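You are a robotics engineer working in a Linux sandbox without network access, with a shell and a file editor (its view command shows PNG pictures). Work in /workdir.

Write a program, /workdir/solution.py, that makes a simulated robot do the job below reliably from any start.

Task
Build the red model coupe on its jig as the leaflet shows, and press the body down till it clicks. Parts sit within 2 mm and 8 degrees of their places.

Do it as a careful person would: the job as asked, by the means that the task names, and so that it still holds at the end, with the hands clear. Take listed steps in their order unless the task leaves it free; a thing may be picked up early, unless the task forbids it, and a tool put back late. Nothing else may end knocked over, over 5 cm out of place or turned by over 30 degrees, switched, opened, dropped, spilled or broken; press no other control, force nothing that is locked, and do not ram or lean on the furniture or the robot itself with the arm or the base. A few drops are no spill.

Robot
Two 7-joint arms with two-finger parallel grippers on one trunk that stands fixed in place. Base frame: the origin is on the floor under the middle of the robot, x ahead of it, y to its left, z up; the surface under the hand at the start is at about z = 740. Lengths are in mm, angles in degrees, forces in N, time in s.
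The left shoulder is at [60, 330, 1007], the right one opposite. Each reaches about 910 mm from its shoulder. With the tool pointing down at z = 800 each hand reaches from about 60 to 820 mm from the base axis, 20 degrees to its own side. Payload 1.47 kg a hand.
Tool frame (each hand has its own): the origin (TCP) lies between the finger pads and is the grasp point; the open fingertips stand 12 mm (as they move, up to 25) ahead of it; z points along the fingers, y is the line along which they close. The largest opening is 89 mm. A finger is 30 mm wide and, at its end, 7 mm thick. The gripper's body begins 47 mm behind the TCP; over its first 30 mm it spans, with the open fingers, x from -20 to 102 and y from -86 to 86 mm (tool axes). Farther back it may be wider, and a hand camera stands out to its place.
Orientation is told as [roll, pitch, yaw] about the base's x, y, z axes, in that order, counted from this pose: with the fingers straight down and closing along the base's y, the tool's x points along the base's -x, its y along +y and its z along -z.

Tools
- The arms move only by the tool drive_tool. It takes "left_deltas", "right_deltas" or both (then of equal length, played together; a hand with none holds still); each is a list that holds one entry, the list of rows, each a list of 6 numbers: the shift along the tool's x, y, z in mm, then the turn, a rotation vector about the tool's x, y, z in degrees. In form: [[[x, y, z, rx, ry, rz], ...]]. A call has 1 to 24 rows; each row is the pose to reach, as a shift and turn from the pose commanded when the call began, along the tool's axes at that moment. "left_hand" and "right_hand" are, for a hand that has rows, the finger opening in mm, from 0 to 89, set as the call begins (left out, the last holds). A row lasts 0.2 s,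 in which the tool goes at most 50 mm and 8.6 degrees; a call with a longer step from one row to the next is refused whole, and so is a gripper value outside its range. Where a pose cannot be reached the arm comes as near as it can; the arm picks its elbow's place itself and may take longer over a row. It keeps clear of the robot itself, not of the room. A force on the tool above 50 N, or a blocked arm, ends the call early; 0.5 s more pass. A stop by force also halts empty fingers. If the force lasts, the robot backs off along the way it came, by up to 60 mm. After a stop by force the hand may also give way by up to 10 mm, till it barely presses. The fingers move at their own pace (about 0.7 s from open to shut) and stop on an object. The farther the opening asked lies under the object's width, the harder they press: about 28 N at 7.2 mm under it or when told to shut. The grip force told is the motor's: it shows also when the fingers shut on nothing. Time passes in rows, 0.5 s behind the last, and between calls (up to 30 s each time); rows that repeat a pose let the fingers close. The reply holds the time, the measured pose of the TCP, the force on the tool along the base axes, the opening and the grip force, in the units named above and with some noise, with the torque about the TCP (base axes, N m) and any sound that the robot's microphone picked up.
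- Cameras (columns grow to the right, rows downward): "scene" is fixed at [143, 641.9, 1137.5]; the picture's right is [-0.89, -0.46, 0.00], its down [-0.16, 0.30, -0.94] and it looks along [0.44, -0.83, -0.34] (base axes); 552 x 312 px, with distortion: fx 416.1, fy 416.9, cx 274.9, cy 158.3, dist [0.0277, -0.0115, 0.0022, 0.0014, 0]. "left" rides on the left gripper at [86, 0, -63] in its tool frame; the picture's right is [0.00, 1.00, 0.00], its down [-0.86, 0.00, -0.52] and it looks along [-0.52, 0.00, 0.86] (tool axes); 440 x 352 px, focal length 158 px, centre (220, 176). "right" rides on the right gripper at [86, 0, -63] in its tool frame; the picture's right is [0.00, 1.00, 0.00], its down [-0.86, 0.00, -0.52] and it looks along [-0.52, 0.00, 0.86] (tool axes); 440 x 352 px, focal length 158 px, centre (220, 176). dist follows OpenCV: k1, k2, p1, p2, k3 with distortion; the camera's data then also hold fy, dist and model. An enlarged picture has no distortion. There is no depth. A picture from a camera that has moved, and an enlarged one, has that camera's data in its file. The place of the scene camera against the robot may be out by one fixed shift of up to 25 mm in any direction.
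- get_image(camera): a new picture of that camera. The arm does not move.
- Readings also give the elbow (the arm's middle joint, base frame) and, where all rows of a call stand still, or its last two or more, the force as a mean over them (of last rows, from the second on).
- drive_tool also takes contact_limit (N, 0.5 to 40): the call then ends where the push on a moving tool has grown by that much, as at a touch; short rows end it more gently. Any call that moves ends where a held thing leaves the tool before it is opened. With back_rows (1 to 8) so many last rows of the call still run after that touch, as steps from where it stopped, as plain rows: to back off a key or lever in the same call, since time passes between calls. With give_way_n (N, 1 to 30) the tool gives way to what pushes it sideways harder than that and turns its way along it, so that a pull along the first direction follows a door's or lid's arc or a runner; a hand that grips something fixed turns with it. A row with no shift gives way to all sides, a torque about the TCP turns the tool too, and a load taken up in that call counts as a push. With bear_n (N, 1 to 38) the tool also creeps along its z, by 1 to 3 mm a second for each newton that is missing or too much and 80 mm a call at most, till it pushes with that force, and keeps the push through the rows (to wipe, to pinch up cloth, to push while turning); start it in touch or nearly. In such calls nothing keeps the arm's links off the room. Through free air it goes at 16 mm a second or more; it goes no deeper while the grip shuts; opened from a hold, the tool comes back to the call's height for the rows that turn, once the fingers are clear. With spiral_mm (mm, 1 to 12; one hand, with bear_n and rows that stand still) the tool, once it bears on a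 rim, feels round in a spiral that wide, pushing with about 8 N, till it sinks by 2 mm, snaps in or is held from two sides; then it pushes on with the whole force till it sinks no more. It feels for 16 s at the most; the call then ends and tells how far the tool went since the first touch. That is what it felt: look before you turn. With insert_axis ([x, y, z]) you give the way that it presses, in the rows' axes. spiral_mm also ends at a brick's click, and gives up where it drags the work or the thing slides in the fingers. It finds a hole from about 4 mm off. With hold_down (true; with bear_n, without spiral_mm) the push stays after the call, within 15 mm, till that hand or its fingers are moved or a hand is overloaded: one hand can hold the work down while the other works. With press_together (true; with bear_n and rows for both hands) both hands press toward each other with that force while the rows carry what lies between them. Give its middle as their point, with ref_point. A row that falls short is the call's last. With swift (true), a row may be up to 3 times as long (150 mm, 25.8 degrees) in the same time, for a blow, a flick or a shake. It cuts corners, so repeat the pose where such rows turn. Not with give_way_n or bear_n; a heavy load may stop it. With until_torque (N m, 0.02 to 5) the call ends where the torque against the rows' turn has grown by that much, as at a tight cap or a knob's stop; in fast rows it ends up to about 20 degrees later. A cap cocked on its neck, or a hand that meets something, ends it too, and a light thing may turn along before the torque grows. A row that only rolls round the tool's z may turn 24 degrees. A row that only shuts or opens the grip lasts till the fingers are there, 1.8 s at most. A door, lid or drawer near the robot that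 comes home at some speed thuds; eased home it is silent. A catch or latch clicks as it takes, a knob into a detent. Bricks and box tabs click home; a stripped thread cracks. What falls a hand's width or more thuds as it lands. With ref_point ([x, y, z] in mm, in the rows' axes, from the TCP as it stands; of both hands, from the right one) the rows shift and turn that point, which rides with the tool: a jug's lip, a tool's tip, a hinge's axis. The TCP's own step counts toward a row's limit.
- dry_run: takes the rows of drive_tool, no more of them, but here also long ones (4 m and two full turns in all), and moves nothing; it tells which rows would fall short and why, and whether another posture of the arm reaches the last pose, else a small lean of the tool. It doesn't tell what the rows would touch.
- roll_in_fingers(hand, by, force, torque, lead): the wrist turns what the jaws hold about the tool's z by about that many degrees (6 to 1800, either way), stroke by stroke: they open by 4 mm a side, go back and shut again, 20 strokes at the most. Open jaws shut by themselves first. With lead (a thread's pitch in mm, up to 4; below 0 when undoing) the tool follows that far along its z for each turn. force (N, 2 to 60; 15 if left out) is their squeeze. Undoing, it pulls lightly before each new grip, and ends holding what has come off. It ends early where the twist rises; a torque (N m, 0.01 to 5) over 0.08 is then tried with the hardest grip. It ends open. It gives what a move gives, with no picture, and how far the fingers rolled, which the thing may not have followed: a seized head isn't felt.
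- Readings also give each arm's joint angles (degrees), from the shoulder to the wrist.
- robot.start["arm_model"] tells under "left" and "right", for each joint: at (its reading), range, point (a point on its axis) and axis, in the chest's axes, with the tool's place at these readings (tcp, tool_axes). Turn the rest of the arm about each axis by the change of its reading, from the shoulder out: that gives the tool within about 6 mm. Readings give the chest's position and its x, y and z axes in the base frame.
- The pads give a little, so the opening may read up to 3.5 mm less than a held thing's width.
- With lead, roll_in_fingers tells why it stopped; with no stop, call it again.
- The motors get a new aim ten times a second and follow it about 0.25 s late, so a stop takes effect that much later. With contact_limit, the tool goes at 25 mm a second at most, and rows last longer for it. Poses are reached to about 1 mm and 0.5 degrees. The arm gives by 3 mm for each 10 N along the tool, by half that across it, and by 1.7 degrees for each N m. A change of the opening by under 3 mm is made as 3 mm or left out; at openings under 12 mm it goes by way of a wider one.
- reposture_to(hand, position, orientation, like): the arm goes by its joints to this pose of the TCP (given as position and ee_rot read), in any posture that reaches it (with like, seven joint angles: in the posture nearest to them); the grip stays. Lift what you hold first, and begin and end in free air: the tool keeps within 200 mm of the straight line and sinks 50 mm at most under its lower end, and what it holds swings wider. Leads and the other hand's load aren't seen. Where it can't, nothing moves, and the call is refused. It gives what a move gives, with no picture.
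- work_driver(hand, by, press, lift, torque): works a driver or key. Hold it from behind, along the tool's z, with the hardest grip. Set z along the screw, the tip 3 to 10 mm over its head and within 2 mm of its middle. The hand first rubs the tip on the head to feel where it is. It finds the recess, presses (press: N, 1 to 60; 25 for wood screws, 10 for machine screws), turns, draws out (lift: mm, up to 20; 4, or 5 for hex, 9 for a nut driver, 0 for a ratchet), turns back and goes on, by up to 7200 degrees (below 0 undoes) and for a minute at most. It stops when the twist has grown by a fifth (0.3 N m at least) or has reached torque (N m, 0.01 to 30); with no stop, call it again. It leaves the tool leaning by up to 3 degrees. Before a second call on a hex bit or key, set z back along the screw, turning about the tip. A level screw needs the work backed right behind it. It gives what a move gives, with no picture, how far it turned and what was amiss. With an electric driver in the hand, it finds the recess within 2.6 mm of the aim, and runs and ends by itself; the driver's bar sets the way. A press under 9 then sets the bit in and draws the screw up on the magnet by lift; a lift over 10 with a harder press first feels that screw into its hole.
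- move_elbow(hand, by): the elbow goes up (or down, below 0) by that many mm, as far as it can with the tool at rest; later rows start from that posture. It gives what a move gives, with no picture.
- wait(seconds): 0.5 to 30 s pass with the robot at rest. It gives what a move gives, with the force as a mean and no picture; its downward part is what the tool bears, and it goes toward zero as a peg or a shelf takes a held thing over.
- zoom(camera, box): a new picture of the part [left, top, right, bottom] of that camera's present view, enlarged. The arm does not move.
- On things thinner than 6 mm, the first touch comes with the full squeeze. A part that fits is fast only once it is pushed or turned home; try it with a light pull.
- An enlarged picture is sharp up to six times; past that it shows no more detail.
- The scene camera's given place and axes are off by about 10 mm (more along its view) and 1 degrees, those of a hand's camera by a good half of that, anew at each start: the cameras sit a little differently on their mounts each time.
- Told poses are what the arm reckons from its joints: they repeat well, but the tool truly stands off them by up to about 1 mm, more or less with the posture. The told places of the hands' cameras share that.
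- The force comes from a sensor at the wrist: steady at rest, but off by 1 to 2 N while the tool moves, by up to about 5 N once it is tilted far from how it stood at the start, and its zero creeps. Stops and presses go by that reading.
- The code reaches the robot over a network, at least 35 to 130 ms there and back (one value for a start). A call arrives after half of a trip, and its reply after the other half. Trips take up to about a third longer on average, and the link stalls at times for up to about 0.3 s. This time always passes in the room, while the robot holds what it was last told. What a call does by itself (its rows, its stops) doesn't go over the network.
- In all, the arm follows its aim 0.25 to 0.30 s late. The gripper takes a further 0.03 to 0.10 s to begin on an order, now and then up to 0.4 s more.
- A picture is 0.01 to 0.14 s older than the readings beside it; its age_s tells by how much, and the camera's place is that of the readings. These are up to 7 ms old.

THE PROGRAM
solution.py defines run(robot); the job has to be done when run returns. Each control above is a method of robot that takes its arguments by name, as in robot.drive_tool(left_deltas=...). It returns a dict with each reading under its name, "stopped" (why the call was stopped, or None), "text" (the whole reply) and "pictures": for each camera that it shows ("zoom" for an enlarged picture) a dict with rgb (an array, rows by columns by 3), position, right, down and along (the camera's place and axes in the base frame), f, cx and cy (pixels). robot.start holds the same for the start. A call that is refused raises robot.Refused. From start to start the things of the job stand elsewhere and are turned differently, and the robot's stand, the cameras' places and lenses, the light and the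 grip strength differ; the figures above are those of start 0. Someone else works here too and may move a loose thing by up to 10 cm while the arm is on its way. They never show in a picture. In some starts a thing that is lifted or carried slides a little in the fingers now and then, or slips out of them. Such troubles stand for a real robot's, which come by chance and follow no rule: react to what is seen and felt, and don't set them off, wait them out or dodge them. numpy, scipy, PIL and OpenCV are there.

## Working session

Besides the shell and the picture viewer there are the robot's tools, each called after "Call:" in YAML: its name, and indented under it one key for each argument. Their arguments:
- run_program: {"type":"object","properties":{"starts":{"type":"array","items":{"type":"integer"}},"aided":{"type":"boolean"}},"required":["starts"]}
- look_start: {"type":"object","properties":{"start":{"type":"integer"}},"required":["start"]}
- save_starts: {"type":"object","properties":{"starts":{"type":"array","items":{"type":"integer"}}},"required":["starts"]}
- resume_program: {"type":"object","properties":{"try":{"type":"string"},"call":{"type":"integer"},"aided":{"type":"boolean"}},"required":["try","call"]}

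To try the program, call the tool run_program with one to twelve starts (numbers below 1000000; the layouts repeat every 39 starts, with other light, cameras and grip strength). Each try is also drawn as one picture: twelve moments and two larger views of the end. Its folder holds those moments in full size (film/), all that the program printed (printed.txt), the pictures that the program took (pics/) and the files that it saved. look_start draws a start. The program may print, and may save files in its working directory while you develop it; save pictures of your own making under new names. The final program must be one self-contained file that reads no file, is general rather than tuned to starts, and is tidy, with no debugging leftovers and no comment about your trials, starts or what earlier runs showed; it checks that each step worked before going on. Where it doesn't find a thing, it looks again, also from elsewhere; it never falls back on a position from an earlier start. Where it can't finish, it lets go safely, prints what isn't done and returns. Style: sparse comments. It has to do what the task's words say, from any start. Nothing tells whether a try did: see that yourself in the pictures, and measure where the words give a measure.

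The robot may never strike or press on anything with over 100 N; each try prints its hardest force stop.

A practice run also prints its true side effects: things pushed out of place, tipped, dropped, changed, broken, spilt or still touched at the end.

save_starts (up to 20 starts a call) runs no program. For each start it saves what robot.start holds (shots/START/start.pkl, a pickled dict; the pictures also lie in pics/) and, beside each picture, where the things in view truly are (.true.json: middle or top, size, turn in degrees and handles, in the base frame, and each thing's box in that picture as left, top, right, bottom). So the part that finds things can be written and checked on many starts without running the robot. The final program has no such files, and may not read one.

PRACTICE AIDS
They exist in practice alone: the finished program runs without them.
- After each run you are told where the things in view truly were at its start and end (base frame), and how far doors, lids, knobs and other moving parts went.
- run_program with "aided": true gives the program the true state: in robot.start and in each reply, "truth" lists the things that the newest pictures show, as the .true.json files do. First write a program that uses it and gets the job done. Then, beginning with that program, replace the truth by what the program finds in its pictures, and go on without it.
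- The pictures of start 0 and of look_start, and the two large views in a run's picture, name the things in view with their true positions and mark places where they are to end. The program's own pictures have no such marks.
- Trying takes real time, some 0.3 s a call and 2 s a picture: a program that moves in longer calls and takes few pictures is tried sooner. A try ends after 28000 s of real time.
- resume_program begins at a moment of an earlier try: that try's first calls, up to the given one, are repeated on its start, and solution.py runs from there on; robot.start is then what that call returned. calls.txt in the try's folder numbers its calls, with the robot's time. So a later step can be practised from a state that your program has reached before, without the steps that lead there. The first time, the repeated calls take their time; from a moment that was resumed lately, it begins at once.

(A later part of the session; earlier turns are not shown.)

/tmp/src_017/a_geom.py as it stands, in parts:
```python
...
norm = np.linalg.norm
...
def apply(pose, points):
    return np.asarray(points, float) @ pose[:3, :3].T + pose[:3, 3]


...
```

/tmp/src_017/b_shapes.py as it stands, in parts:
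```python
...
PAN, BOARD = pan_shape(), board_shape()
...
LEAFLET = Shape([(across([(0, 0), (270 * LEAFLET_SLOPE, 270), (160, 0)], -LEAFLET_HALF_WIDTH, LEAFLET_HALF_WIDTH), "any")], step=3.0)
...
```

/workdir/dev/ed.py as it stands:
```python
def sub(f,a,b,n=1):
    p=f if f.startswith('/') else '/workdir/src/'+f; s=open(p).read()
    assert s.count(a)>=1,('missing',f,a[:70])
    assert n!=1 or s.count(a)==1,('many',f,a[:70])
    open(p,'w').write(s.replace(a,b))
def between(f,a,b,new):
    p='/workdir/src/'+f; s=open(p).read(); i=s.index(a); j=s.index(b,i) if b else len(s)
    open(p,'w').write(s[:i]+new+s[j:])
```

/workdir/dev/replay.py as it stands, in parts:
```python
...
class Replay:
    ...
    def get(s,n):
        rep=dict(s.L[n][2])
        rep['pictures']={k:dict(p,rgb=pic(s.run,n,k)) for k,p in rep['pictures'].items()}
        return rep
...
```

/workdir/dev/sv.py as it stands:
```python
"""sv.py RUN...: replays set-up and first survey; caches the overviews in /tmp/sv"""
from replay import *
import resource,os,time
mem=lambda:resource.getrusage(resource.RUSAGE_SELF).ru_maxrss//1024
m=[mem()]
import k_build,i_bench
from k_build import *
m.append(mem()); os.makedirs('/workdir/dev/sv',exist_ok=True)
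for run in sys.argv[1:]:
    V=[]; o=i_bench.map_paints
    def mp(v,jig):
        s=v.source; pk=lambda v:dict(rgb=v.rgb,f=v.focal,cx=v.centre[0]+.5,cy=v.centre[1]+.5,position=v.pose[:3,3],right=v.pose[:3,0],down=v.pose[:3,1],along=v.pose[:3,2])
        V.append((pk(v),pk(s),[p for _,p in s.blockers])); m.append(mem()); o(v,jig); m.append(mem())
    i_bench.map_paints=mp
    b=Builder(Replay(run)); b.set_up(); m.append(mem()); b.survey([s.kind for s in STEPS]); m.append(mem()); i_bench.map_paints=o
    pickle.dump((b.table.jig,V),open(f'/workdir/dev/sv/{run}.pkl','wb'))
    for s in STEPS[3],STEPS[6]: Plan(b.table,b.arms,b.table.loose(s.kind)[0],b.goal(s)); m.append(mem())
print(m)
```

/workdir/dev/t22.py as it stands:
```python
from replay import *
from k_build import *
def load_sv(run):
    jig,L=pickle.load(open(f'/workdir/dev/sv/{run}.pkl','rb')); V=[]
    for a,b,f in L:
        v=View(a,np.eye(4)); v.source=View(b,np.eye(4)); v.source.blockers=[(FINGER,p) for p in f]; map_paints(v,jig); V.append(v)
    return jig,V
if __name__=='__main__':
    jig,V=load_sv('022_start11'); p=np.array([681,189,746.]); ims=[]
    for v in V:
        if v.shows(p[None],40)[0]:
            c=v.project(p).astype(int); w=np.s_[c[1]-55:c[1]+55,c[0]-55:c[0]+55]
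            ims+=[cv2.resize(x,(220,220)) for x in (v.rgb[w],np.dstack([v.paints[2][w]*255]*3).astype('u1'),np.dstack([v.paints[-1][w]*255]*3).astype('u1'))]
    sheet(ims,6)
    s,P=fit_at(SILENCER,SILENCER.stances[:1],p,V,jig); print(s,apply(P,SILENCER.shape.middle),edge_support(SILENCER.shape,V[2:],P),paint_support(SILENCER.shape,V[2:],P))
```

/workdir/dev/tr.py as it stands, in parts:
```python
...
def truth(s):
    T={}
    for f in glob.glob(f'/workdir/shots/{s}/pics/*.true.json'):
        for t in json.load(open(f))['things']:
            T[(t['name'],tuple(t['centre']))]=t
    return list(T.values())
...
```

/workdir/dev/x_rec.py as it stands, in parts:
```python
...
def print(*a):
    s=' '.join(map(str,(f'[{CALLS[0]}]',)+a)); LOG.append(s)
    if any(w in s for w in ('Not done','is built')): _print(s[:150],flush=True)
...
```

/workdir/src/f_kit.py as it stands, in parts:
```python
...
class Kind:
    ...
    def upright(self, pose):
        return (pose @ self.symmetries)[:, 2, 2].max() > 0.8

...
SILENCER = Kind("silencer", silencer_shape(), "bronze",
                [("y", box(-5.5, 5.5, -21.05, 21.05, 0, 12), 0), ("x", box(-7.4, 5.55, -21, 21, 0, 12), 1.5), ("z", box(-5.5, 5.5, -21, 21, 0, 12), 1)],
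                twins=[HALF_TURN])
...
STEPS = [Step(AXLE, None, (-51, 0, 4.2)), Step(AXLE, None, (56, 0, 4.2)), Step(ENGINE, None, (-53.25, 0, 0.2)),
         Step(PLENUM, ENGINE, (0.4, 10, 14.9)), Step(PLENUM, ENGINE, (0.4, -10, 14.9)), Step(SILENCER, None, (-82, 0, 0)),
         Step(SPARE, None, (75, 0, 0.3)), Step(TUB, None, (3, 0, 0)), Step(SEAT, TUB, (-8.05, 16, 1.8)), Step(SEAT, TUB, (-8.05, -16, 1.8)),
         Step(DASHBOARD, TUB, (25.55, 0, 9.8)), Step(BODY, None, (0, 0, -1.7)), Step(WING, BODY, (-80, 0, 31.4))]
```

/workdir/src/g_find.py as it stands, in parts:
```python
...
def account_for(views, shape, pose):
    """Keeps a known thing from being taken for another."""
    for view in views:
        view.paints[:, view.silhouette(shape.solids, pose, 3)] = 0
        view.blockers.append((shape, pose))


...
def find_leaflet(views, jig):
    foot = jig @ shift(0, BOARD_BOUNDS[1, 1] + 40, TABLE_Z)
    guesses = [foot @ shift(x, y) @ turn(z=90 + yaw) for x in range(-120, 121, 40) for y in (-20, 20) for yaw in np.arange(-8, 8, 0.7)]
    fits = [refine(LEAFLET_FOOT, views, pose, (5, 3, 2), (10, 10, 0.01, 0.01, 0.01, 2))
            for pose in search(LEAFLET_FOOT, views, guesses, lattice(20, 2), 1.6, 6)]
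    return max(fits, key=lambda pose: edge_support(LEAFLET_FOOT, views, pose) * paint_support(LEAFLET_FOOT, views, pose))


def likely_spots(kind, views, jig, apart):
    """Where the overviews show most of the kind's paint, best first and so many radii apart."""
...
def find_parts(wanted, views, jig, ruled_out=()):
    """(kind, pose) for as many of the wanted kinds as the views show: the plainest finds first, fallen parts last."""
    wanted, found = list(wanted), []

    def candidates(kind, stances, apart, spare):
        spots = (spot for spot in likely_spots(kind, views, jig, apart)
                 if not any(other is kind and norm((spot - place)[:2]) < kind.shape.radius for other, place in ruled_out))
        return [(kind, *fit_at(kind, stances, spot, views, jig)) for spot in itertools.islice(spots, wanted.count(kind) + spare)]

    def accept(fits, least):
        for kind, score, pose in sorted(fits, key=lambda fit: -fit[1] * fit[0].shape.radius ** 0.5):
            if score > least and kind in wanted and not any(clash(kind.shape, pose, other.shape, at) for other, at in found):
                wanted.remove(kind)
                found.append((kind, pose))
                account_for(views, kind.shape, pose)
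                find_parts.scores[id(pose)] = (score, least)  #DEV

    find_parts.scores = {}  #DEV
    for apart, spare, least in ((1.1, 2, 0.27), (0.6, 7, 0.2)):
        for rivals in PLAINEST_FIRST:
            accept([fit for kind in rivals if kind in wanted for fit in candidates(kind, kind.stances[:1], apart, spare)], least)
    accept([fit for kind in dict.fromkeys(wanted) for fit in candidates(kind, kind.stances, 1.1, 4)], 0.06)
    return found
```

```bash
cd /workdir && cat src/i_bench.py src/j_hands.py
```

```text
from h_plan import *  #DEV

# ---------------------------------------------------------------- looking over the bench

STATIONS = [((10, -300), (-130, -70), (-130, 70), (10, 300)),  # of the camera, from the board's middle
            ((-160, -320), (10, -90), (10, 90), (-160, 320))]
LEAST_GAIN = 60  # of a part that is truly there, over three close views


def note(*_): pass  #DEV


class Bench:
    """Both arms and the table. One arm works while the other waits aside."""

    def __init__(self, robot):
        self.arms = [Arm(robot, side) for side in ("right", "left")]
        self.table = Table()
        self.stations = itertools.cycle(STATIONS)

    def park(self, arm):
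        spot = tool_pose([330, 440 * arm.sign, 980])
        spot = self.table.cleared(arm, tool_pose(spot[:3, 3], arm.bearing(spot) + np.clip(arm.wrist_turn(arm.pose), 70, 290)))
        if norm((arm.pose - spot)[:3, 3]) > 20:
            self.table.travel(arm, spot)

    def make_way(self, arm):
        self.park(self.arms[arm is self.arms[0]])

    def go(self, arm, tool, opening=None):
        self.make_way(arm)
        self.table.travel(arm, tool, opening)

    def nearer_arm(self, point):
        return self.arms[int(point[1] > 0)]

    def set_up(self):
        table = self.table
        for arm in self.arms[::-1]:
            self.make_way(arm)
            tries = (calibrate(table, arm, find_jig(table, arm) if table.jig is None else table.jig) for _ in range(3))
            jig = next((jig for jig in tries if jig is not None), None)
            if jig is None:
                raise Stuck(f"the {arm.side} camera does not make out the floor pan")
            if table.jig is None:
                table.jig = jig
            arm.offset = (table.jig - jig)[:3, 3]

    def look_down(self, eye, patch, half):
        arm = self.nearer_arm(eye)
        self.go(arm, vantage(self.table, arm, eye, patch + lattice(half - 30, 40))[1], WIDEST)
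        view = overview(arm, patch[:2] - half, patch[:2] + half, patch[2])
        true_up(view, self.table.jig)
        map_paints(view, self.table.jig)
        return view

    def survey(self, wanted, ruled_out):
        """Finds the loose parts anew, from other places each time."""
        table = self.table
        middle = apply(table.jig, np.r_[BOARD_BOUNDS.mean(0), MAT_Z])
        views = [self.look_down(middle + [dx, dy, 400], middle + [-40, 190 * np.sign(dy), 5], 270) for dx, dy in next(self.stations)]
        if table.leaflet is None:
            table.leaflet = find_leaflet(views, table.jig)
        table.parts = [part for part in table.parts if part.step]
        for shape, pose in table.things():
            if shape is not BOARD:
                account_for(views, shape, pose)
        table.parts += [Part(kind, pose) for kind, pose in find_parts(wanted, views, table.jig, ruled_out)]
        print("survey", *[p.kind.name[:4] + "%d,%d" % tuple(p.middle[:2]) for p in table.parts if not p.step])  #DEV
        return views

    def rummage(self, kind, last_seen):
        """Yields what may be a part of this kind that has fallen onto the car or close by it."""
        table, shape = self.table, kind.shape
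        middle = apply(table.jig, 10 * UP)
        views = [self.look_down(middle + [dx, dy, 250], middle, 170) for dx, dy in ((10, -90), (-90, 0), (10, 90))]
        for view, (other, pose) in itertools.product(views, table.things()):
            if other is not BOARD:
                discount(view, other, pose, kind.paint)
        spots = [spot for spot in likely_spots(kind, views, table.jig @ shift(z=25), 16 / shape.radius) if table.near_car(spot)]
        for spot in spots[:2] + sorted(spots[2:], key=lambda spot: norm((spot - last_seen)[:2]))[:16]:
            pose = max(fits_on_heap(kind, spot, views, table.things(), table.level), key=lambda fit: edge_gain(shape, views, fit))
            print("rummage", spot.round(), apply(pose, shape.middle).round(), round(edge_gain(shape, views, pose)), edge_support(shape, views, pose).round(2))  #DEV
            if edge_support(shape, views, pose) > 0.45:
                table.parts.append(Part(kind, pose))
                yield table.parts[-1]

    def viewpoints(self, arm, part):
        """Poses from which the camera sees the part close by, with the direction to the camera and a cost for each."""
        lens, options = arm.lens, []
        points = apply(part.pose, part.shape.skin[:30])
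        for azimuth, slant in itertools.product(range(0, 360, 30), (20, 40)):
            direction = apply(turn(z=azimuth) @ turn(y=-slant), UP)
            for distance, aside, pitch in itertools.product((125, 160, 220), (0, -50, 50, -90, 90), (0, 20, -15, 40)):
                tool = arm.viewpoint(part.middle + direction * (distance + part.shape.radius), azimuth + aside, pitch)
                lens.pose, lens.blockers = tool @ CAMERA, [(FINGER, pose) for pose in finger_poses(tool, WIDEST)]
                if arm.strain(tool) < 0.7 and self.table.admits(arm, tool) and lens.shows(points, 25).all():
                    lens.blockers = self.table.things(part)
                    options.append((tool, direction, distance / 400 + abs(aside) / 600 - lens.shows(points + 1.5 * UP).mean()))
                    break
        return options

    def look_at(self, arm, part, border):
        view = arm.look(apply(part.pose, part.shape.corners), border)
        return self.table.hiding(view, part.shape, part.pose)

    def tour(self, part, count, arm=None):
        """Takes a camera to places close by the part, in directions well apart; yields the arm at each."""
        first = arm or self.nearer_arm(part.middle)
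        taken = []
        for arm in sorted(self.arms, key=lambda other: other is not first):
            options = self.viewpoints(arm, part) if len(taken) < count else []
            while options and len(taken) < count:
                costs = [cost + abs(arm.wrist_turn(tool) - arm.wrist_turn(arm.pose)) / 1500 + direction[2]
                         + 3 * sum(np.exp(-angle(direction, other) / 25) for other in taken) for tool, direction, cost in options]
                tool, direction, _ = options.pop(int(np.argmin(costs)))
                with suppress(OutOfReach):
                    self.go(arm, tool, WIDEST)
                    taken.append(direction)
                    yield arm
        if not taken:
            raise Setback(f"no camera gets near the {part.kind.name}")

    def examine(self, part):
        """Settles how the part lies; tells whether it is there at all."""
        kind, shape, jig = part.kind, part.shape, self.table.jig
        views = [self.look_at(arm, part, 14) for arm in self.tour(part, 3)]
        guesses = [search(shape, views, [part.pose @ twin], lattice(7, 0.7, (-2, 0, 2)), 0.5, 1)[0] for twin in [np.eye(4)] + kind.twins]
        for stance in kind.stances:
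            guesses += search(shape, views, ways_to_lie(kind, [stance], part.middle, jig), lattice(7, 0.7), 0.6, 2)
        fits = [refine(shape, views, pose, (2, 1.5, 1, 0.6, 0.4), most=250) for pose in guesses]
        if max(edge_gain(shape, views, pose) for pose in fits) < 2 * LEAST_GAIN:
            fits += fits_on_heap(kind, part.middle, views, self.table.things(part), self.table.level)
        scores = [edge_gain(shape, views, pose) * (1 + 0.05 * kind.upright(pose)) for pose in fits]
        part.pose = fits[int(np.argmax(scores))]
        part.clarity = edge_support(shape, views, part.pose)
        print("examine", kind.name, np.sort(np.round(scores).astype(int))[::-1][:5], part.clarity.round(2), part.middle.round(1), round(angle(part.pose[:3, 2], UP)))  #DEV
        note("examine", views, part)  #DEV
        return part.clarity > 0.4 and max(scores) > LEAST_GAIN
from i_bench import *  #DEV

# ---------------------------------------------------------------- handling a part

SQUEEZE = 8.0  # how far under a part's width the fingers are told to shut
TOUCH = 4.0  # N


class Hold:
    """A part between an arm's fingers."""

    def __init__(self, arm, part, held):
        self.arm, self.part, self.width = arm, part, arm.opening
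        self.set(held)

    def set(self, held):
        self.held, self.part.pose = held, self.arm.pose @ held
        self.arm.load = apply(held, self.part.shape.corners)

    @property
    def lost(self):
        return self.arm.opening < max(self.width - 5, 1.5)


def misplacement(kind, pose, goal):
    """The shift of the middle along the goal's axes, and the turn, from the goal to the pose."""
    nearest = max(inv(goal) @ pose @ kind.symmetries, key=np.trace)
    spin = untwist(nearest)[3:] * kind.turns_that_matter
    return np.r_[apply(nearest, kind.shape.middle) - kind.shape.middle, spin]


class Hands(Bench):
    def __init__(self, robot):
        super().__init__(robot)
        self.hold = None

    def approach(self, plan):
        for pick in itertools.islice(plan.picks(), 6):
            with suppress(OutOfReach):
                self.go(pick.arm, plan.part.pose @ pick.grip @ shift(z=-28), min(pick.width + PICK_GAP, WIDEST))
                return pick
        raise Setback(f"no way was found to take the {plan.part.kind.name}")

    def pick(self, plan, wary):
        """Lifts the part; tells whether it is held squarely."""
        part = plan.part
        arm, grip, held, width, square = self.approach(plan)
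        view = self.look_at(arm, part, 8)
        seen = best_fit(part.shape, [view], [part.pose], lattice(2, 0.35), (1, 1, 0.02, 0.02, 0.02, 0.1))
        print("pre", (seen - part.pose)[:3, 3].round(1), edge_support(part.shape, [view], seen).round(2))  #DEV
        part.pose = seen
        note("pre", [view], part)  #DEV
        if edge_support(part.shape, [view], seen) < (0.7 if wary else 0.45) * part.clarity:
            raise Setback(f"the {part.kind.name} has moved")
        tool = seen @ grip
        if not (arm.move(tool @ shift(z=-16), stride=4, contact_limit=TOUCH) and arm.move(tool, stride=1.5, contact_limit=TOUCH)):
            if not close(arm.pose, tool, 1.8, 2):
                arm.move(tool @ shift(z=-28), stride=10)
                part.failed_grips.append(tool)
                raise Setback(f"the fingers did not get down to the {part.kind.name}")
        arm.grip(width - SQUEEZE)
        astray = apply(inv(arm.pose) @ tool, 20 * UP) - 20 * UP
        print("grip", arm.opening, width, astray.round(1), arm.force)  #DEV
        self.hold = Hold(arm, part, shift(astray[0], 0, astray[2]) @ held)
        if abs(arm.opening - width) > (3 if square else 8) or self.hold.lost:
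            self.release(max(width - arm.opening, 0) + PICK_GAP)
            part.failed_grips.append(tool)
            raise Setback(f"the fingers missed the {part.kind.name}")
        aside = self.way_out(part, tool, width)
        if not arm.move(shift(*aside) @ tool, shift(*aside + 14 * UP) @ tool, stride=4, contact_limit=3 * TOUCH) and not self.hold.lost:
            if arm.reply["stopped"]:
                self.release()
                raise Setback(f"the {part.kind.name} did not come free")
        return square

    def way_out(self, part, tool, width):
        """The shift that frees the part from under whatever overhangs it."""
        cloud = apply(part.pose, part.shape.skin[:200])
        things = [(shape, inv(pose)) for shape, pose in self.table.things(part) if shape is not BOARD]

        def rubbing(aside):
            way = np.vstack([np.linspace(0.5 * UP, aside, 5), aside * 0.85 + np.arange(3, 36, 3)[:, None] * UP])
            points = (cloud + way[:, None]).reshape(-1, 3)
            return sum((shape.distance(apply(into, points)) < 0).sum() for shape, into in things) + norm(aside)

        asides = [apply(turn(z=yaw), [distance, 0, 0.8]) for distance in (5, 10, 18, 30) for yaw in range(0, 360, 30)]
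        room = self.table.room(np.array([shift(*aside) @ tool for aside in asides]), width, width, part)
        return min([np.zeros(3), *np.array(asides)[room > 1]], key=rubbing)

    def look_in_hand(self):
        """Finds how the part sits in the fingers; it may have slid and tipped."""
        hold = self.hold
        arm, part, shape = hold.arm, hold.part, hold.part.shape
        hold.set(hold.held)
        view = self.look_at(arm, part, 9)
        tip = view.tool @ shift(z=tip_reach(arm.opening) - 3)
        expected = view.tool @ hold.held
        down = unit(np.cross(tip[:3, 1], np.cross(tip[:3, 1], UP)))
        shifts = lattice(1.05, 0.35) @ tip[:3, :3].T
        for tippings in (range(-12, 13, 4), range(-90, 91, 5)):
            guesses = [shift(*down * slid) @ tip @ turn(y=tipped) @ inv(tip) @ expected for tipped in tippings for slid in np.arange(-6, 11, 1.5)]
            pose = best_fit(shape, [view], guesses, shifts, (0.1, 1, 3, 1, 2, 2), view.tool, expected)
            support = edge_support(shape, [view], pose)
            if support > 0.75 * part.clarity:
                break
        print("hand", (apply(inv(view.tool) @ pose, shape.middle) - apply(hold.held, shape.middle)).round(1), untwist(inv(view.tool) @ pose @ inv(hold.held))[3:].round(1), support.round(2))  #DEV
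        if support > 0.3:
            hold.set(inv(view.tool) @ pose)
        note("hand", [view], part)  #DEV
        if hold.lost:
            raise Setback(f"the {part.kind.name} slipped out of the fingers")

    def release(self, gap=RELEASE_GAP + 0.3):
        """Eases the push, opens till the fingers press on nothing, and draws back."""
        hold, self.hold = self.hold, None
        arm = hold.arm
        hold.set(hold.held)
        arm.load = np.zeros((0, 3))
        arm.move(shift(z=max((arm.pose - arm.aim)[2, 3], 0)) @ arm.aim)
        for opening in np.minimum(hold.width + gap + np.array([0, 3.3, 6.6]), WIDEST):
            arm.grip(opening)
            if arm.squeeze < 1 and abs(arm.opening - opening) < 1:
                break
            print("   still squeezing", opening, arm.opening, arm.squeeze)  #DEV
        arm.move(arm.aim @ shift(z=-22), stride=3, contact_limit=2 * TOUCH)

    def free_spot(self, part):
        """A level place, well clear of everything, where both arms can work."""
        table = self.table
        local = lattice(300, 15) + [0, 0, MAT_Z]
        beyond = beyond_board(local).max(1)
        local[beyond > 0, 2] = TABLE_Z
        spots = apply(table.jig, local)
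        cloud = np.vstack([apply(pose, shape.cloud[::5]) for shape, pose in table.things(part) if shape is not BOARD]
                          + [apply(table.jig, BOARD.cloud[BOARD.cloud[:, 2] > MAT_Z + 1])])
        room = np.minimum(cKDTree(cloud[:, :2]).query(spots[:, :2])[0], np.where(beyond > 0, beyond + 10, 30 - beyond))
        costs = 5 * np.maximum(part.shape.radius + 70 - room, 0) + norm(spots[:, :2] - (450, 0), axis=1)
        return spots[np.where(spots[:, 0] > 390, costs, np.inf).argmin()]

    def set_down(self, plan):
        hold = self.hold
        arm, spot = hold.arm, self.free_spot(hold.part)
        for _ in range(3):
            cost, tool = plan.setting_down(arm, hold.held, hold.width, spot)
            print("set down", round(cost, 1), spot.round(), lean_of(tool).round())  #DEV
            with suppress(OutOfReach):
                self.go(arm, shift(z=12) @ tool)
                rest = tool @ hold.held
                self.look_in_hand()
                if close(tool @ hold.held, rest, 12, 6):
                    break
        self.touch_down(spot[2])

    def touch_down(self, level):
        arm, part, width = self.hold.arm, self.hold.part, self.hold.width
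        lowest = np.vstack([apply(arm.aim, arm.load) + 1.5 * UP, apply(arm.aim, hand_corners(width, width + PICK_GAP)) - 0.5 * UP])[:, 2].min()
        rest = shift(z=level - lowest) @ arm.aim
        if lowest < level + 17 or arm.move(shift(z=13) @ rest, stride=5, contact_limit=TOUCH):
            arm.move(rest, stride=1, contact_limit=0.6 * TOUCH)
        self.release(PICK_GAP)
        part.pose = part.kind.toppled(part.pose)

    def let_go(self):
        """Leaves the hands empty after a setback."""
        hold = self.hold
        if hold and not hold.lost:
            spot = self.free_spot(hold.part)
            with suppress(Setback):
                self.go(hold.arm, shift(*spot + 30 * UP - apply(hold.arm.aim, hold.arm.load).min(0)) @ hold.arm.aim)
            if not hold.lost:
                self.touch_down(spot[2])
        if self.hold:
            print("LOST", hold.part.kind.name, apply(inv(self.table.jig) @ hold.arm.pose @ hold.held, hold.part.shape.middle).round())  #DEV
            self.release()
```

```bash
cd /workdir && cat src/k_build.py; cat dev/x_rec.py dev/replay.py dev/build.py dev/brief.py; ls dev/sv
```

```text
from j_hands import *  #DEV

# ---------------------------------------------------------------- building

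ROOF = (0, 0, 40.6)  # on the body, between its catches
HARDEST_PRESS = 42.0  # N
SPIRAL = np.array([apply(turn(z=450 * radius), [radius, 0, 0])[:2] for radius in 0.4 * np.sqrt(np.arange(1, 33))])


def leeway(kind):
    """How far over its place a part may stand once it is put there; the body rests on its catches."""
    return 2.8 if kind is BODY else 1.5


def in_place(kind, miss):
    return norm(miss[:2]) < 1.9 and abs(miss[2]) < leeway(kind) and norm(miss[3:]) < 6


class Builder(Hands):
    def __init__(self, robot):
        super().__init__(robot)
        self.refusal = robot.Refused
        self.clicked = False

    def steps_left(self):
        return [step for step in STEPS if not any(part.step == step for part in self.table.parts)]

    def base(self, step):
        """The shape and the pose of what the step's part goes on."""
        return next(((part.shape, part.pose) for part in self.table.parts if part.step and part.kind is step.base), (PAN, self.table.jig))

    def goal(self, step):
        return self.base(step)[1] @ shift(*step.place)

    def candidates(self, kind):
        """What may be a part of this kind: where it was last seen, on the car, and anywhere on the table."""
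        table, ruled_out = self.table, []
        last_seen = next((part.middle for part in table.loose(kind)), np.zeros(3))
        yield from table.loose(kind)[:1]
        for surveys in range(3):
            if surveys == (0 if table.near_car(last_seen) else 1):
                yield from self.rummage(kind, last_seen)
            views = self.survey([step.kind for step in self.steps_left()], ruled_out)
            for _ in range(3):
                for part in table.loose(kind):
                    ruled_out.append((kind, part.middle))
                    yield part
                table.parts += [Part(*found) for found in find_parts([kind], views, table.jig, ruled_out)]

    def locate(self, kind):
        for part in self.candidates(kind):
            if self.examine(part):
                return part
            self.table.parts.remove(part)
        raise Stuck(f"no {kind.name} was found")

    def sight(self, arm, step):
        """Trues the arm's readings against what the part goes on, close by its place."""
        (shape, pose), goal = self.base(step), self.goal(step)
        near = shape.points[norm(shape.points - step.place, axis=1) < step.kind.shape.radius + 35]
        view = self.table.hiding(arm.look(apply(pose, near), 4), shape, pose)
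        seen = best_fit(shape, [view], [shift(z=z) @ pose for z in (0, -1, 1)], lattice(3, 0.5), (1, 1, 0.6, 0.01, 0.01, 0.1))
        got, due = edge_tally(shape, [view], seen)
        print("sight", (apply(seen, step.place) - goal[:3, 3]).round(1), round(got), round(got / due, 2))  #DEV
        note("sight", [view], self.hold.part, seen=seen, base=step.base and step.base.name)  #DEV
        if got > max(0.3 * due, 20):
            error, ray = apply(seen, step.place) - goal[:3, 3], unit(goal[:3, 3] - view.eye)
            arm.offset = arm.offset - error + 0.6 * ray * error[2] / ray[2]  # one picture tells little of the height

    def headroom(self, part, goal):
        """How far over its goal the part is clear of what stands there."""
        low, high = part.shape.corners.min(0), part.shape.corners.max(0)
        points = np.vstack([apply(inv(goal) @ pose, shape.cloud) for shape, pose in self.table.things(part)])
        beneath = ((points > low - 2) & (points < high + 2))[:, :2].all(1)
        return max(points[beneath, 2].max(initial=low[2]) - low[2], 5)

    def feel_for_hole(self, arm, tool):
        """Slides the part, bearing lightly on what stopped it, along a spiral; gives the shift at which it sinks."""
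        level, unloaded = (arm.pose - tool)[2, 3], arm.force
        for pair in SPIRAL.reshape(-1, 2, 2):
            if not arm.drive([shift(*aside, level - 1.3) @ tool for aside in pair[[0, 1, 1]]]) or norm((arm.force - unloaded)[:2]) > TOUCH:
                print("   feel held", level.round(1), pair[1].round(1), (arm.force - unloaded).round(1))  #DEV
                break
            if (arm.pose - tool)[2, 3] < level - 0.7:
                print("   feel sank", level.round(1), pair[1].round(1), (arm.pose - tool)[:3, 3].round(1))  #DEV
                return (arm.pose - tool)[:2, 3]
        return None

    def lower(self, arm, tool, headroom):
        tool = shift(*0.25 * unit((arm.shoulder - tool[:3, 3])[:2])) @ tool  # a push bends the arm outward
        for height in (8, 5, 2):
            if not arm.move(shift(z=headroom + height) @ tool, stride=4, contact_limit=TOUCH):
                return
            arm.arrive()
        for _ in range(3):
            arm.move(shift(z=-0.3) @ tool, stride=1, contact_limit=0.75 * TOUCH)
            caught = (arm.pose - tool)[2, 3] > leeway(self.hold.part.kind) and not self.hold.lost
            aside = self.feel_for_hole(arm, tool) if caught else None
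            if aside is None:
                return
            tool = shift(*aside) @ tool

    def fit(self, plan, step):
        """Lowers the held part into its place and lets go; tells whether that worked from this grip."""
        hold = self.hold
        arm, part = hold.arm, hold.part
        headroom = self.headroom(part, plan.goal)
        for _ in range(4):
            cost, tool = plan.fitting(arm, hold.held, hold.width)
            if cost > REGRIP_COST + 1 and cost >= plan.setting_down(arm, hold.held, hold.width, self.free_spot(part))[0]:
                return False
            if not close(arm.pose, shift(z=headroom + 9) @ tool, 8, 10):
                try:
                    self.go(arm, shift(z=headroom + 9) @ tool)
                except OutOfReach:
                    continue
            hold.set(hold.held)
            self.sight(arm, step)
            self.look_in_hand()
            now, tool = plan.fitting(arm, hold.held, hold.width)
            if now > cost + 3 or not close(arm.pose, shift(z=headroom + 9) @ tool, 20, 20):
                continue
            self.lower(arm, tool, headroom)
            self.look_in_hand()
            miss = misplacement(part.kind, part.pose, plan.goal)
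            print("miss", round(now, 1), miss.round(1), arm.force)  #DEV
            if norm(miss[:2]) < 2.8 and miss[2] < leeway(part.kind) and norm(miss[3:]) < 6:
                self.release()
                return True
            arm.move(shift(z=headroom + 9) @ tool, stride=4)
        return False

    def sits(self, part, step, views):
        """Whether the views show the part in its place."""
        shape, pose = self.base(step)
        seen = refine(shape, [self.table.hiding(view, shape, pose) for view in views], pose, (1.2, 0.8, 0.5), (0.3, 0.3, 0.3, 0.01, 0.01, 0.05))
        goal = seen @ shift(*step.place)
        views = [self.table.hiding(view, part.shape, part.pose) for view in views]
        fit = best_fit(part.shape, views, [goal, part.pose], lattice(3, 0.5, (-1, 0, 1, 2, 4)), (2, 2, 2, 4, 4, 4))
        miss, support = misplacement(part.kind, fit, goal), edge_support(part.shape, views, fit)
        print("check", part.kind.name[:5], miss.round(1), support.round(2), "base", (seen - pose)[:3, 3].round(1))  #DEV
        was, part.pose = part.pose, fit; note("check", views, part); part.pose = was  #DEV
        if support < 0.6 * part.clarity or not in_place(part.kind, miss):
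            return False
        part.pose = pose @ inv(seen) @ fit
        return True

    def check(self, part, step, arm=None):
        return any(self.sits(part, step, [self.look_at(eye, part, 16) for eye in self.tour(part, count, arm)]) for count in (2, 3))

    def review(self):
        """Looks over the fitted parts that still show; one that was knocked out of place counts as loose again."""
        fitted = sorted((part for part in self.table.parts if part.step), key=lambda part: STEPS.index(part.step))
        for part in [part for part in fitted if part.kind is BODY] or fitted:
            if part.step and not self.check(part, part.step):
                was = part.pose, part.clarity
                found = self.examine(part)
                if in_place(part.kind, misplacement(part.kind, part.pose, self.goal(part.step))) or not found and part.clarity > 0.45:
                    part.pose, part.clarity = was
                    continue
                print(f"The {part.kind.name} is out of its place.")
                for other in [part] + [other for other in fitted if other.step and other.step.base is part.kind]:
                    other.step = None
                self.table.parts.sort(key=lambda other: other is part)

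    def press(self, body):
        """Presses on the roof with shut fingers, harder and harder, till the body clicks."""
        for along in (0, 8, -10):
            if any("snap" in arm.heard or "click" in arm.heard for arm in self.arms):
                break
            roof = apply(body.pose @ shift(along), ROOF)
            options = [(arm, arm.eased(tool_pose(roof + UP * tip_reach(0), heading(body.pose[:3, 1]) + way), roof)) for arm in self.arms for way in (0, 180)]
            arm, tool = min(options, key=lambda option: option[0].strain(option[1]) + lean_of(option[1]) + norm(option[0].pose - option[1]) / 500)
            self.go(arm, shift(z=25) @ tool, 0)
            arm.move(shift(z=3) @ tool, stride=5, contact_limit=TOUCH)
            unloaded = arm.force
            for _ in range(30):
                push = arm.force - unloaded
                if "snap" in arm.heard or "click" in arm.heard or push[2] > HARDEST_PRESS or not arm.drive([shift(*0.3 * push[:2], -1.5) @ arm.aim] * 2):
                    break
            print("press", arm.side, push.round(1), arm.heard, (arm.pose - tool)[:3, 3].round(1))  #DEV
            arm.move(tool, shift(z=15) @ tool, stride=4)
        self.clicked = any("snap" in arm.heard or "click" in arm.heard for arm in self.arms)

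    def obstacle(self, plan):
        """A loose part that lies where the plan's part or the fingers have to go."""
        cloud = apply(plan.goal, plan.part.shape.cloud)
        gaps = {part: part.shape.distance(apply(inv(part.pose), cloud)).min() for part in self.table.parts if not part.step and part is not plan.part}
        limit = 1.5 if plan.direct.min() < 8 else 30
        return min((part for part in gaps if gaps[part] < limit and part.middle[2] < self.table.jig[2, 3] + 8), key=gaps.get, default=None)

    def put_aside(self, part, wary):
        if not self.examine(part):
            self.table.parts.remove(part)
            return
        plan = Plan(self.table, self.arms, part, part.kind.lying(np.eye(4), self.free_spot(part)))
        self.pick(plan, wary)
        self.set_down(plan)

    def carry_out(self, step, wary):
        print("=====", step.kind.name)  #DEV
        part = self.locate(step.kind)
        miss = misplacement(part.kind, part.pose, self.goal(step))
        arm = None
        if not (norm(miss[:3]) < 3.5 and self.check(part, step) or in_place(part.kind, miss)):
            for other in self.arms:
                other.heard = ""
            plan = Plan(self.table, self.arms, part, self.goal(step))
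            if obstacle := self.obstacle(plan):
                print("note obstacle", obstacle.kind.name)  #DEV
                return self.put_aside(obstacle, wary)
            square = self.pick(plan, wary)
            arm = self.hold.arm
            if not (square and self.fit(plan, step)):
                self.set_down(plan)
                return
            if not self.check(part, step, arm):
                self.review()
                raise Setback(f"the {part.kind.name} does not sit in its place")
        if part.kind is BODY:
            self.press(part)
            if not self.clicked:
                raise Stuck("the body does not click")
            self.check(part, step, arm)
        part.step = step
        if [left.kind for left in self.steps_left()[:1]] == [BODY]:
            self.review()

    def build(self):
        self.set_up()
        tries = dict.fromkeys(STEPS, 0)
        while self.steps_left():
            step = self.steps_left()[0]
            tries[step] += 1
            if tries[step] > 9:
                raise Stuck(f"the {step.kind.name} could not be fitted")
            try:
                self.carry_out(step, tries[step] % 3 != 0)
            except (Setback, self.refusal) as setback:
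                print(f"Trying again: {setback}.")
                self.let_go()

    def clear_hands(self):
        self.let_go()
        for arm in sorted(self.arms, key=lambda arm: -arm.sign * arm.pose[1, 3]):
            with suppress(Setback):
                self.park(arm)


def run(robot):
    builder = Builder(robot)
    try:
        builder.build()
        print("The coupe is built and its body has clicked home.")
    except (Stuck, Setback, robot.Refused) as trouble:
        print(f"Not done: {trouble}. Still to be fitted: {', '.join(step.kind.name for step in builder.steps_left())}.")
    builder.clear_hands()
import pickle as _pk, time as _tm
class _Rec:
    def __init__(s,r):
        s.r=r; s.start=r.start; s.Refused=r.Refused; s.L=[]; s.n=0; s.put('start',{},r.start)
    def put(s,name,kw,rep):
        rep=dict(rep); rep['pictures']={k:{a:p[a] for a in ('position','right','down','along','f','cx','cy')} for k,p in rep.get('pictures',{}).items()} if name in('start','zoom','get_image') else {}
        s.L.append((name,kw,rep))
    def __getattr__(s,name):
        def call(**kw):
            s.n+=1; CALLS[0]=s.n
            try: rep=getattr(s.r,name)(**kw)
            except s.Refused as e:
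                s.put(name,kw,dict(refused=str(e))); raise
            s.put(name,kw,rep); return rep
        return call
CALLS=[0]; NOTES=[]; STATE={}
def note(what,views,part,**more):
    b=STATE['bench']; t=b.table
    NOTES.append(dict(what=what,call=CALLS[0],kind=part.kind.name,pose=part.pose.copy(),jig=t.jig,leaflet=t.leaflet,
        others=[(p.kind.name,p.pose.copy(),p.step and STEPS.index(p.step)) for p in t.parts if p is not part],arms=[(a.mount,a.offset.copy(),a.camera_bias) for a in b.arms],
        views=[dict(call=v.call,pose=v.pose,focal=v.focal,centre=v.centre,tool=v.tool,opening=v.opening) for v in views],**more))
_init=Bench.__init__
def _init2(self,robot): _init(self,robot); STATE['bench']=self
Bench.__init__=_init2
_run=run; _print=print
LOG=[]
def print(*a):
    s=' '.join(map(str,(f'[{CALLS[0]}]',)+a)); LOG.append(s)
    if any(w in s for w in ('Not done','is built')): _print(s[:150],flush=True)
def run(robot):
    np.set_printoptions(suppress=True,linewidth=200,legacy='1.25')
    if type(robot).__name__=='Replay': return _run(robot)
    r=_Rec(robot); t=_tm.process_time()
    try: _run(r)
    finally:
        with open('record.pkl','wb') as f: _pk.dump(dict(calls=r.L,notes=NOTES),f)
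        print(f'cpu {_tm.process_time()-t:.0f}')
        with open('log.txt','w') as f: f.write('\n'.join(LOG)+'\n')
import sys,pickle,glob,cv2,json,numpy as np
sys.path[:0]=['/workdir/src','/workdir/dev']
np.set_printoptions(suppress=True,linewidth=200,legacy='1.25')
from sheet import sheet
def folder(run):
    run=str(run)
    return sorted(glob.glob(f'/workdir/runs/{run}' if '_' in run else f'/workdir/runs/*_start{run}'))[-1]
def record(run): return pickle.load(open(folder(run)+'/record.pkl','rb'))
def load(run): return record(run)['calls']
import functools
@functools.cache
def files(run):
    z=sorted(glob.glob(folder(run)+'/pics/*_zoom.png'),key=lambda f:int(f.split('/')[-1].split('_')[0]))
    return dict(zip([i for i,c in enumerate(load(run)) if c[0]=='zoom'],z))
def pic(run,n,k='zoom'): return cv2.imread(files(run)[n] if n else f'{folder(run)}/pics/000_{k}.png')[...,::-1]
class End(BaseException): pass
class Replay:
    replay=True
    class Refused(Exception): pass
    def __init__(s,run,stop=None):
        s.run=run; s.L=load(run)[:stop]; s.n=0; s.start=s.get(0)
    def get(s,n):
        rep=dict(s.L[n][2])
        rep['pictures']={k:dict(p,rgb=pic(s.run,n,k)) for k,p in rep['pictures'].items()}
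        return rep
    def __getattr__(s,name):
        def call(**kw):
            s.n+=1
            if s.n>=len(s.L) or s.L[s.n][0]!=name: raise End(s.n,name)
            if 'refused' in s.L[s.n][2]: raise s.Refused(s.L[s.n][2]['refused'])
            return s.get(s.n)
        return call
def overlay(v,items,gamma=.7,s=1,flip=False,text=None):
    from c_fit import Edges,apply
    im=(255*(v.rgb/255.)**gamma).astype('u1'); im=cv2.resize(im,None,fx=s,fy=s,interpolation=cv2.INTER_CUBIC)
    for sh,T in items:
        e=Edges(sh,v,T,.6,3000); px=(v.project(apply(T,e.points))+.5)*s-.5
        ok=e.weights(e.offset,max(.6*e.scale,2))/np.maximum(e.length,1e-3)>.2
        for q,o in zip(px,ok): im[int(round(q[1])):int(round(q[1]))+1+(s>1.4),int(round(q[0])):int(round(q[0]))+1+(s>1.4)]=(0,255,255) if o else (255,0,255)
    im=np.ascontiguousarray(im[::-1,::-1]) if flip else im
    if text: cv2.putText(im,text,(3,14),0,.5,(0,0,0),3); cv2.putText(im,text,(3,14),0,.5,(255,255,0),1)
    return im
"""usage: build.py [--final] [extra.py ...]; joins src/*.py into solution.py. Lines ending in #DEV are dropped in the final build."""
import sys,glob,re
final='--final' in sys.argv
out=''
for f in sorted(glob.glob('/workdir/src/[a-z]_*.py'))+[a for a in sys.argv[1:] if a.endswith('.py')]:
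    t=''
    for l in open(f):
        if re.match(r'from [a-z]_\w+ import',l): continue
        if final and l.rstrip().endswith('#DEV'): continue
        t+=l
    out+=t.strip('\n')+'\n\n\n'
open('/workdir/solution.py','w').write(out.rstrip('\n')+'\n')
compile(out,'solution.py','exec')
"""brief.py PREFIX: the unusual lines of each log"""
import sys,glob,re,numpy as np
for f in sorted(glob.glob(f'/workdir/runs/{sys.argv[1]}*/log.txt'),key=lambda f:int(f.split('start')[1].split('/')[0])):
    print('##',f.split('/')[-2]); t=open(f).read()
    for blk in re.split(r'(?=\[\d+\] =====)',t):
        L=blk.strip().split('\n'); out=[]; nm=sum(' miss ' in l for l in L); nc=sum(' check ' in l for l in L)
        for l in L:
            w=l.split()[1]
            if w in('Trying','Not','LOST','set','travel','note','feel','still') or (w=='said' and 'touch' not in l and 'snap' not in l) or (w=='miss' and nm>1) or (w=='check' and nc>1+('body' in l)): out.append(re.sub(r'\s+',' ',l)[:int(sys.argv[2]) if len(sys.argv)>2 else 100])
            if w=='hand':
                a,b=[np.array(x.split(),float) for x in re.findall(r'\[(.*?)\]',l)[1:3]]
                if abs(a).max()>1.5 or abs(b).max()>4 or float(l.split()[-1])<.45: out.append(re.sub(r'\s+',' ',l))
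        if out: print(L[0][:30]); print('\n'.join('   '+o for o in out[:14]))
022_start11.pkl
```

```bash
cd /workdir/dev && sed -i 's/b.survey(\[s.kind for s in STEPS\])/b.survey([s.kind for s in STEPS],[])/' sv.py && ls ../runs | tail -30 | tr '\n' ' ' && cat tr.py && (time python3 sv.py 022_start11 2>&1 | grep -v said | tail -8)
```

```text
013_start3 014_start3 015_start0 015_start3 015_start6 015_start8 016_start0 017_start1 017_start11 017_start16 017_start17 017_start2 017_start4 017_start5 017_start7 018_start1 019_start1 020_start7 021_start5 022_start1 022_start10 022_start11 022_start12 022_start13 022_start14 022_start15 022_start18 022_start19 022_start6 022_start9 import json,glob,pickle
def truth(s):
    T={}
    for f in glob.glob(f'/workdir/shots/{s}/pics/*.true.json'):
        for t in json.load(open(f))['things']:
            T[(t['name'],tuple(t['centre']))]=t
    return list(T.values())
if __name__=='__main__':
    for s in range(20):
        st=pickle.load(open(f'/workdir/shots/{s}/start.pkl','rb'))
        print('==',s,st['left_position'],st['right_position'],st['chest position'],st['pictures']['scene']['position'])
        print('; '.join(f"{t['name'].split()[-1] if t['name']!='wheel set' else 'axle'} {int(t['centre'][0])},{int(t['centre'][1])},{int(t['foot_top_z'][0])} y{int(t['yaw'])}"+(f" t{t['tilt']}" if t.get('tilt') else '') for t in sorted(truth(s),key=lambda t:t['name'])))
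  straight right [   7.  -50.    0.  119.  -34.   98. -173.] [  40.  -30.  -24.  121.  -12.   86. -161.] [ 0.   0.7  0.5 -0.1  0.1 -0.2] None
cal left [-1.4 -2.3 -8.4  0.   0.1 -0.1] 0.23 0.48 0.57
  straight left [42. 43.  0. 72. 24. 66. 41.] [ 52.  40. -16.  72.  11.  64.  36.] [ 0.3 -0.1  0.2  0.2  0.  -0. ] None
  straight right [ 25.  32.   0.  90.  -2.  68. -75.] [ 35.  29. -10.  89. -16.  70. -67.] [ 0.1  0.2  0.3  0.1 -0.2 -0. ] None
cal right [-0.3  3.6 -8.6 -0.8  0.6 -1. ] 0.15 0.43 0.62
  straight right [-2. 33.  0. 54. 16. 98. 88.] [  8.  30. -15.  54.   2.  97.  85.] [ 0.3 -0.3  0.4 -0.1  0.1  0. ] None
survey body773,-170 tub773,-381 dash543,-463 spar531,-322 seat553,-140 seat766,-476 engi509,-88 wing661,-382 whee607,144 whee642,18 plen734,119 plen737,4 sile541,111
[43, 139, 192, 256, 257, 311, 311, 358, 358, 401, 401, 490, 490, 490]
real	1m19.580s
user	1m23.151s
sys	0m0.650s
```

```bash
cd /workdir/dev && python3 - <<'E'
import tr
for t in tr.truth(11): print(t['name'],[round(x) for x in t['centre']],t.get('yaw'),t.get('tilt'))
E
cat > t24.py <<'E'
from t22 import *
import tr
for run in sys.argv[1:]:
    jig,V=load_sv(run); st=int(run.split('start')[1])
    lf=find_leaflet(V,jig); account_for(V,PAN,jig); account_for(V,LEAFLET,lf)
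    F=find_parts([s.kind for s in STEPS],V,jig); T=tr.truth(st%39)
    o=[]
    for k,p in F:
        m=apply(p,k.shape.middle); t=min(T,key=lambda t:norm(m[:2]-t['centre'][:2])); d=norm(m[:2]-t['centre'][:2])
        o.append(f"{k.name[:4]} {find_parts.scores[id(p)][0]:.2f}"+('' if d<6 and k.name.split()[0] in t['name'] else f" !{m.round()} {t['name']} {d:.0f}")+('' if k.upright(p) else ' fallen'))
    print(run,len(F),'; '.join(o))
E
python3 t24.py 022_start11
```

```text
wheel set [606, 144, 763] 91.0 0
wheel set [641, 18, 763] 167.0 1
engine block [508, -88, 754] -55.0 26
intake plenum [733, 120, 754] 30.0 0
intake plenum [736, 5, 754] 107.0 0
rear silencer [681, 189, 746] -140.0 0
spare wheel [531, -323, 754] 126.0 0
cockpit tub [773, -382, 760] 150.0 0
tan bucket seat [767, -476, 756] -57.0 0
tan bucket seat [553, -140, 766] -153.0 0
cockpit dashboard [543, -464, 747] 95.0 0
rear wing [662, -383, 756] 0.0 0
coupe body [773, -170, 770] 86.0 0
black floor pan [630, -145, 769] -90.0 0
coupe project board [670, -145, 753] -90.0 0
022_start11 13 body 0.37; tub 0.46; dash 0.66; spar 0.49; seat 0.50; seat 0.49; engi 0.28; wing 0.48; whee 0.50; whee 0.48; plen 0.38; plen 0.34; sile 0.15 ![542. 112. 743.] wheel set 72
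```

```bash
cd /workdir/dev && python3 t22.py && cat > t25.py <<'E'
from t22 import *
jig,V=load_sv('022_start11')
lf=find_leaflet(V,jig); account_for(V,PAN,jig); account_for(V,LEAFLET,lf)
F=find_parts([s.kind for s in STEPS],V,jig)
ro=[(k,apply(p,k.shape.middle)) for k,p in F if k is SILENCER]
print([s.round() for s in itertools.islice(likely_spots(SILENCER,V,jig,1.1),15)])
for i in range(4):
    G=find_parts([SILENCER],V,jig,ro)
    for k,p in G:
        ro.append((k,apply(p,k.shape.middle))); print(ro[-1][1].round(),find_parts.scores[id(p)])
E
python3 t25.py
```

```text
0.25262119159501756 [683.56595018 189.88695053 745.00333212] 0.5536807452415288 0.62282026
[array([ 882., -320.,  755.]), array([541.,  28., 755.]), array([541.,  54., 755.]), array([541.,   2., 755.]), array([682., 182., 755.]), array([ 862., -304.,  755.]), array([ 906., -328.,  755.]), array([541., -24., 755.]), array([539.,  80., 755.]), array([ 774., -440.,  755.]), array([ 900., -302.,  755.]), array([ 562., -448.,  755.]), array([ 748., -440.,  755.]), array([ 654., -440.,  755.]), array([ 680., -440.,  755.])]
[684. 190. 745.] (0.2526647516569081, 0.06)
[541.  24. 743.] (0.1508590220950463, 0.06)
[ 879. -314.  745.] (0.10225811064878827, 0.06)
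[543. -21. 743.] (0.07101498949511473, 0.06)
```

View /workdir/dev/v.png

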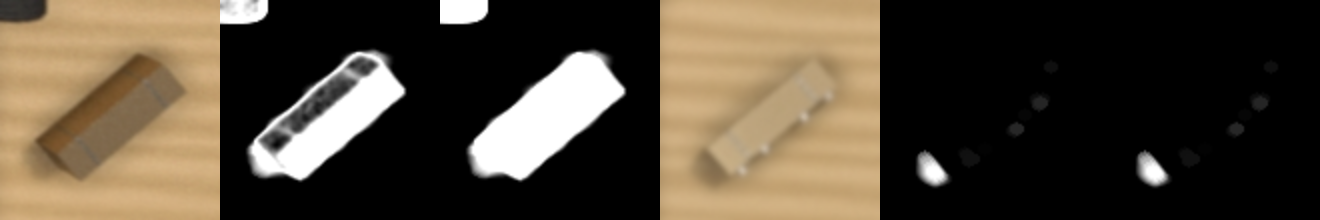

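```bash
cd /workdir/dev && cat > e.py <<'E'
from ed import *
sub('g_find.py',"((1.1, 2, 0.27), (0.6, 7, 0.2))","((1.1, 2, 0.27), (0.6, 7, 0.2), (1.1, 16, 0.2))")
E
python3 e.py; (python3 sv.py 017_start1 017_start16 017_start17 017_start2 017_start4 > /tmp/a.txt 2>&1 &  python3 sv.py 017_start5 020_start7 022_start6 022_start15 022_start19 > /tmp/b.txt 2>&1; wait); grep -h -E "survey|^\[|Err|End" /tmp/a.txt /tmp/b.txt
```

```text
survey body692,5 tub607,-325 dash494,-247 spar475,-162 seat648,-211 seat712,-233 engi627,258 wing734,-327 whee565,302 whee693,338 plen679,224 plen501,111 sile482,160
survey body741,-200 tub753,-364 dash543,-257 spar662,-279 seat544,-133 seat663,-354 engi801,259 wing635,-238 whee620,278 whee687,216 plen558,14 plen768,144 sile508,77
survey body741,-93 tub775,-383 dash610,-374 spar569,-213 seat707,-237 seat508,9 engi686,42 wing681,-403 whee536,-67 whee625,205 plen588,24 plen822,51 sile515,-208
survey body741,-144 tub780,-435 dash540,-370 spar589,-61 seat622,-301 seat534,-221 engi689,146 wing665,-444 whee536,108 whee655,3 sile555,-150 plen804,92 plen827,-175
survey body691,-94 tub657,-419 dash531,-401 spar720,-351 seat537,-232 seat508,-180 engi624,118 wing455,-403 whee526,204 whee749,218 plen666,222 sile611,220 plen770,-49
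[43, 139, 193, 255, 256, 312, 312, 358, 358, 401, 401, 495, 495, 495, 495, 495, 495, 495, 495, 495, 495, 495, 495, 501, 501, 501, 501, 501, 501, 501, 501, 501, 501, 501, 501, 507, 507, 507, 507, 507, 507, 507, 507, 507, 507, 507, 507, 507, 507, 507, 507, 507, 507, 507, 507, 507, 507, 507, 507, 507, 507, 507]
survey body741,-143 tub700,-368 dash597,-410 spar589,-217 seat663,-474 seat559,-170 engi690,115 wing506,-261 whee436,143 whee687,16 plen755,112 plen781,29 sile512,-106
survey body742,-93 tub645,-275 dash542,-403 spar643,65 seat514,-151 engi775,167 wing512,-223 whee643,236 whee552,113 sile695,162 plen533,-14 seat740,-400 plen831,-128
survey body691,4 tub714,-310 dash562,-212 spar575,-147 seat458,-281 seat463,125 engi624,242 wing459,-99 whee617,132 sile505,2 plen683,274 plen756,223 whee547,238
survey body717,-111 tub698,-333 dash503,-415 spar456,-248 seat461,-177 seat758,-378 engi457,-123 wing617,-288 whee556,189 whee390,34 sile492,-26 plen756,41 plen651,207
survey body691,5 tub723,-261 dash528,-316 spar535,-47 seat459,-252 seat629,-314 engi596,340 wing495,-9 whee759,313 whee468,270 sile652,128 plen663,234 plen754,170
[43, 139, 194, 257, 258, 307, 307, 357, 357, 400, 400, 489, 489, 489, 489, 489, 489, 489, 489, 489, 489, 489, 489, 506, 506, 506, 506, 506, 506, 506, 506, 506, 506, 506, 506, 508, 508, 508, 508, 508, 508, 508, 508, 508, 508, 508, 508, 508, 508, 508, 508, 508, 508, 508, 508, 508, 508, 508, 508, 510, 510, 510]
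```

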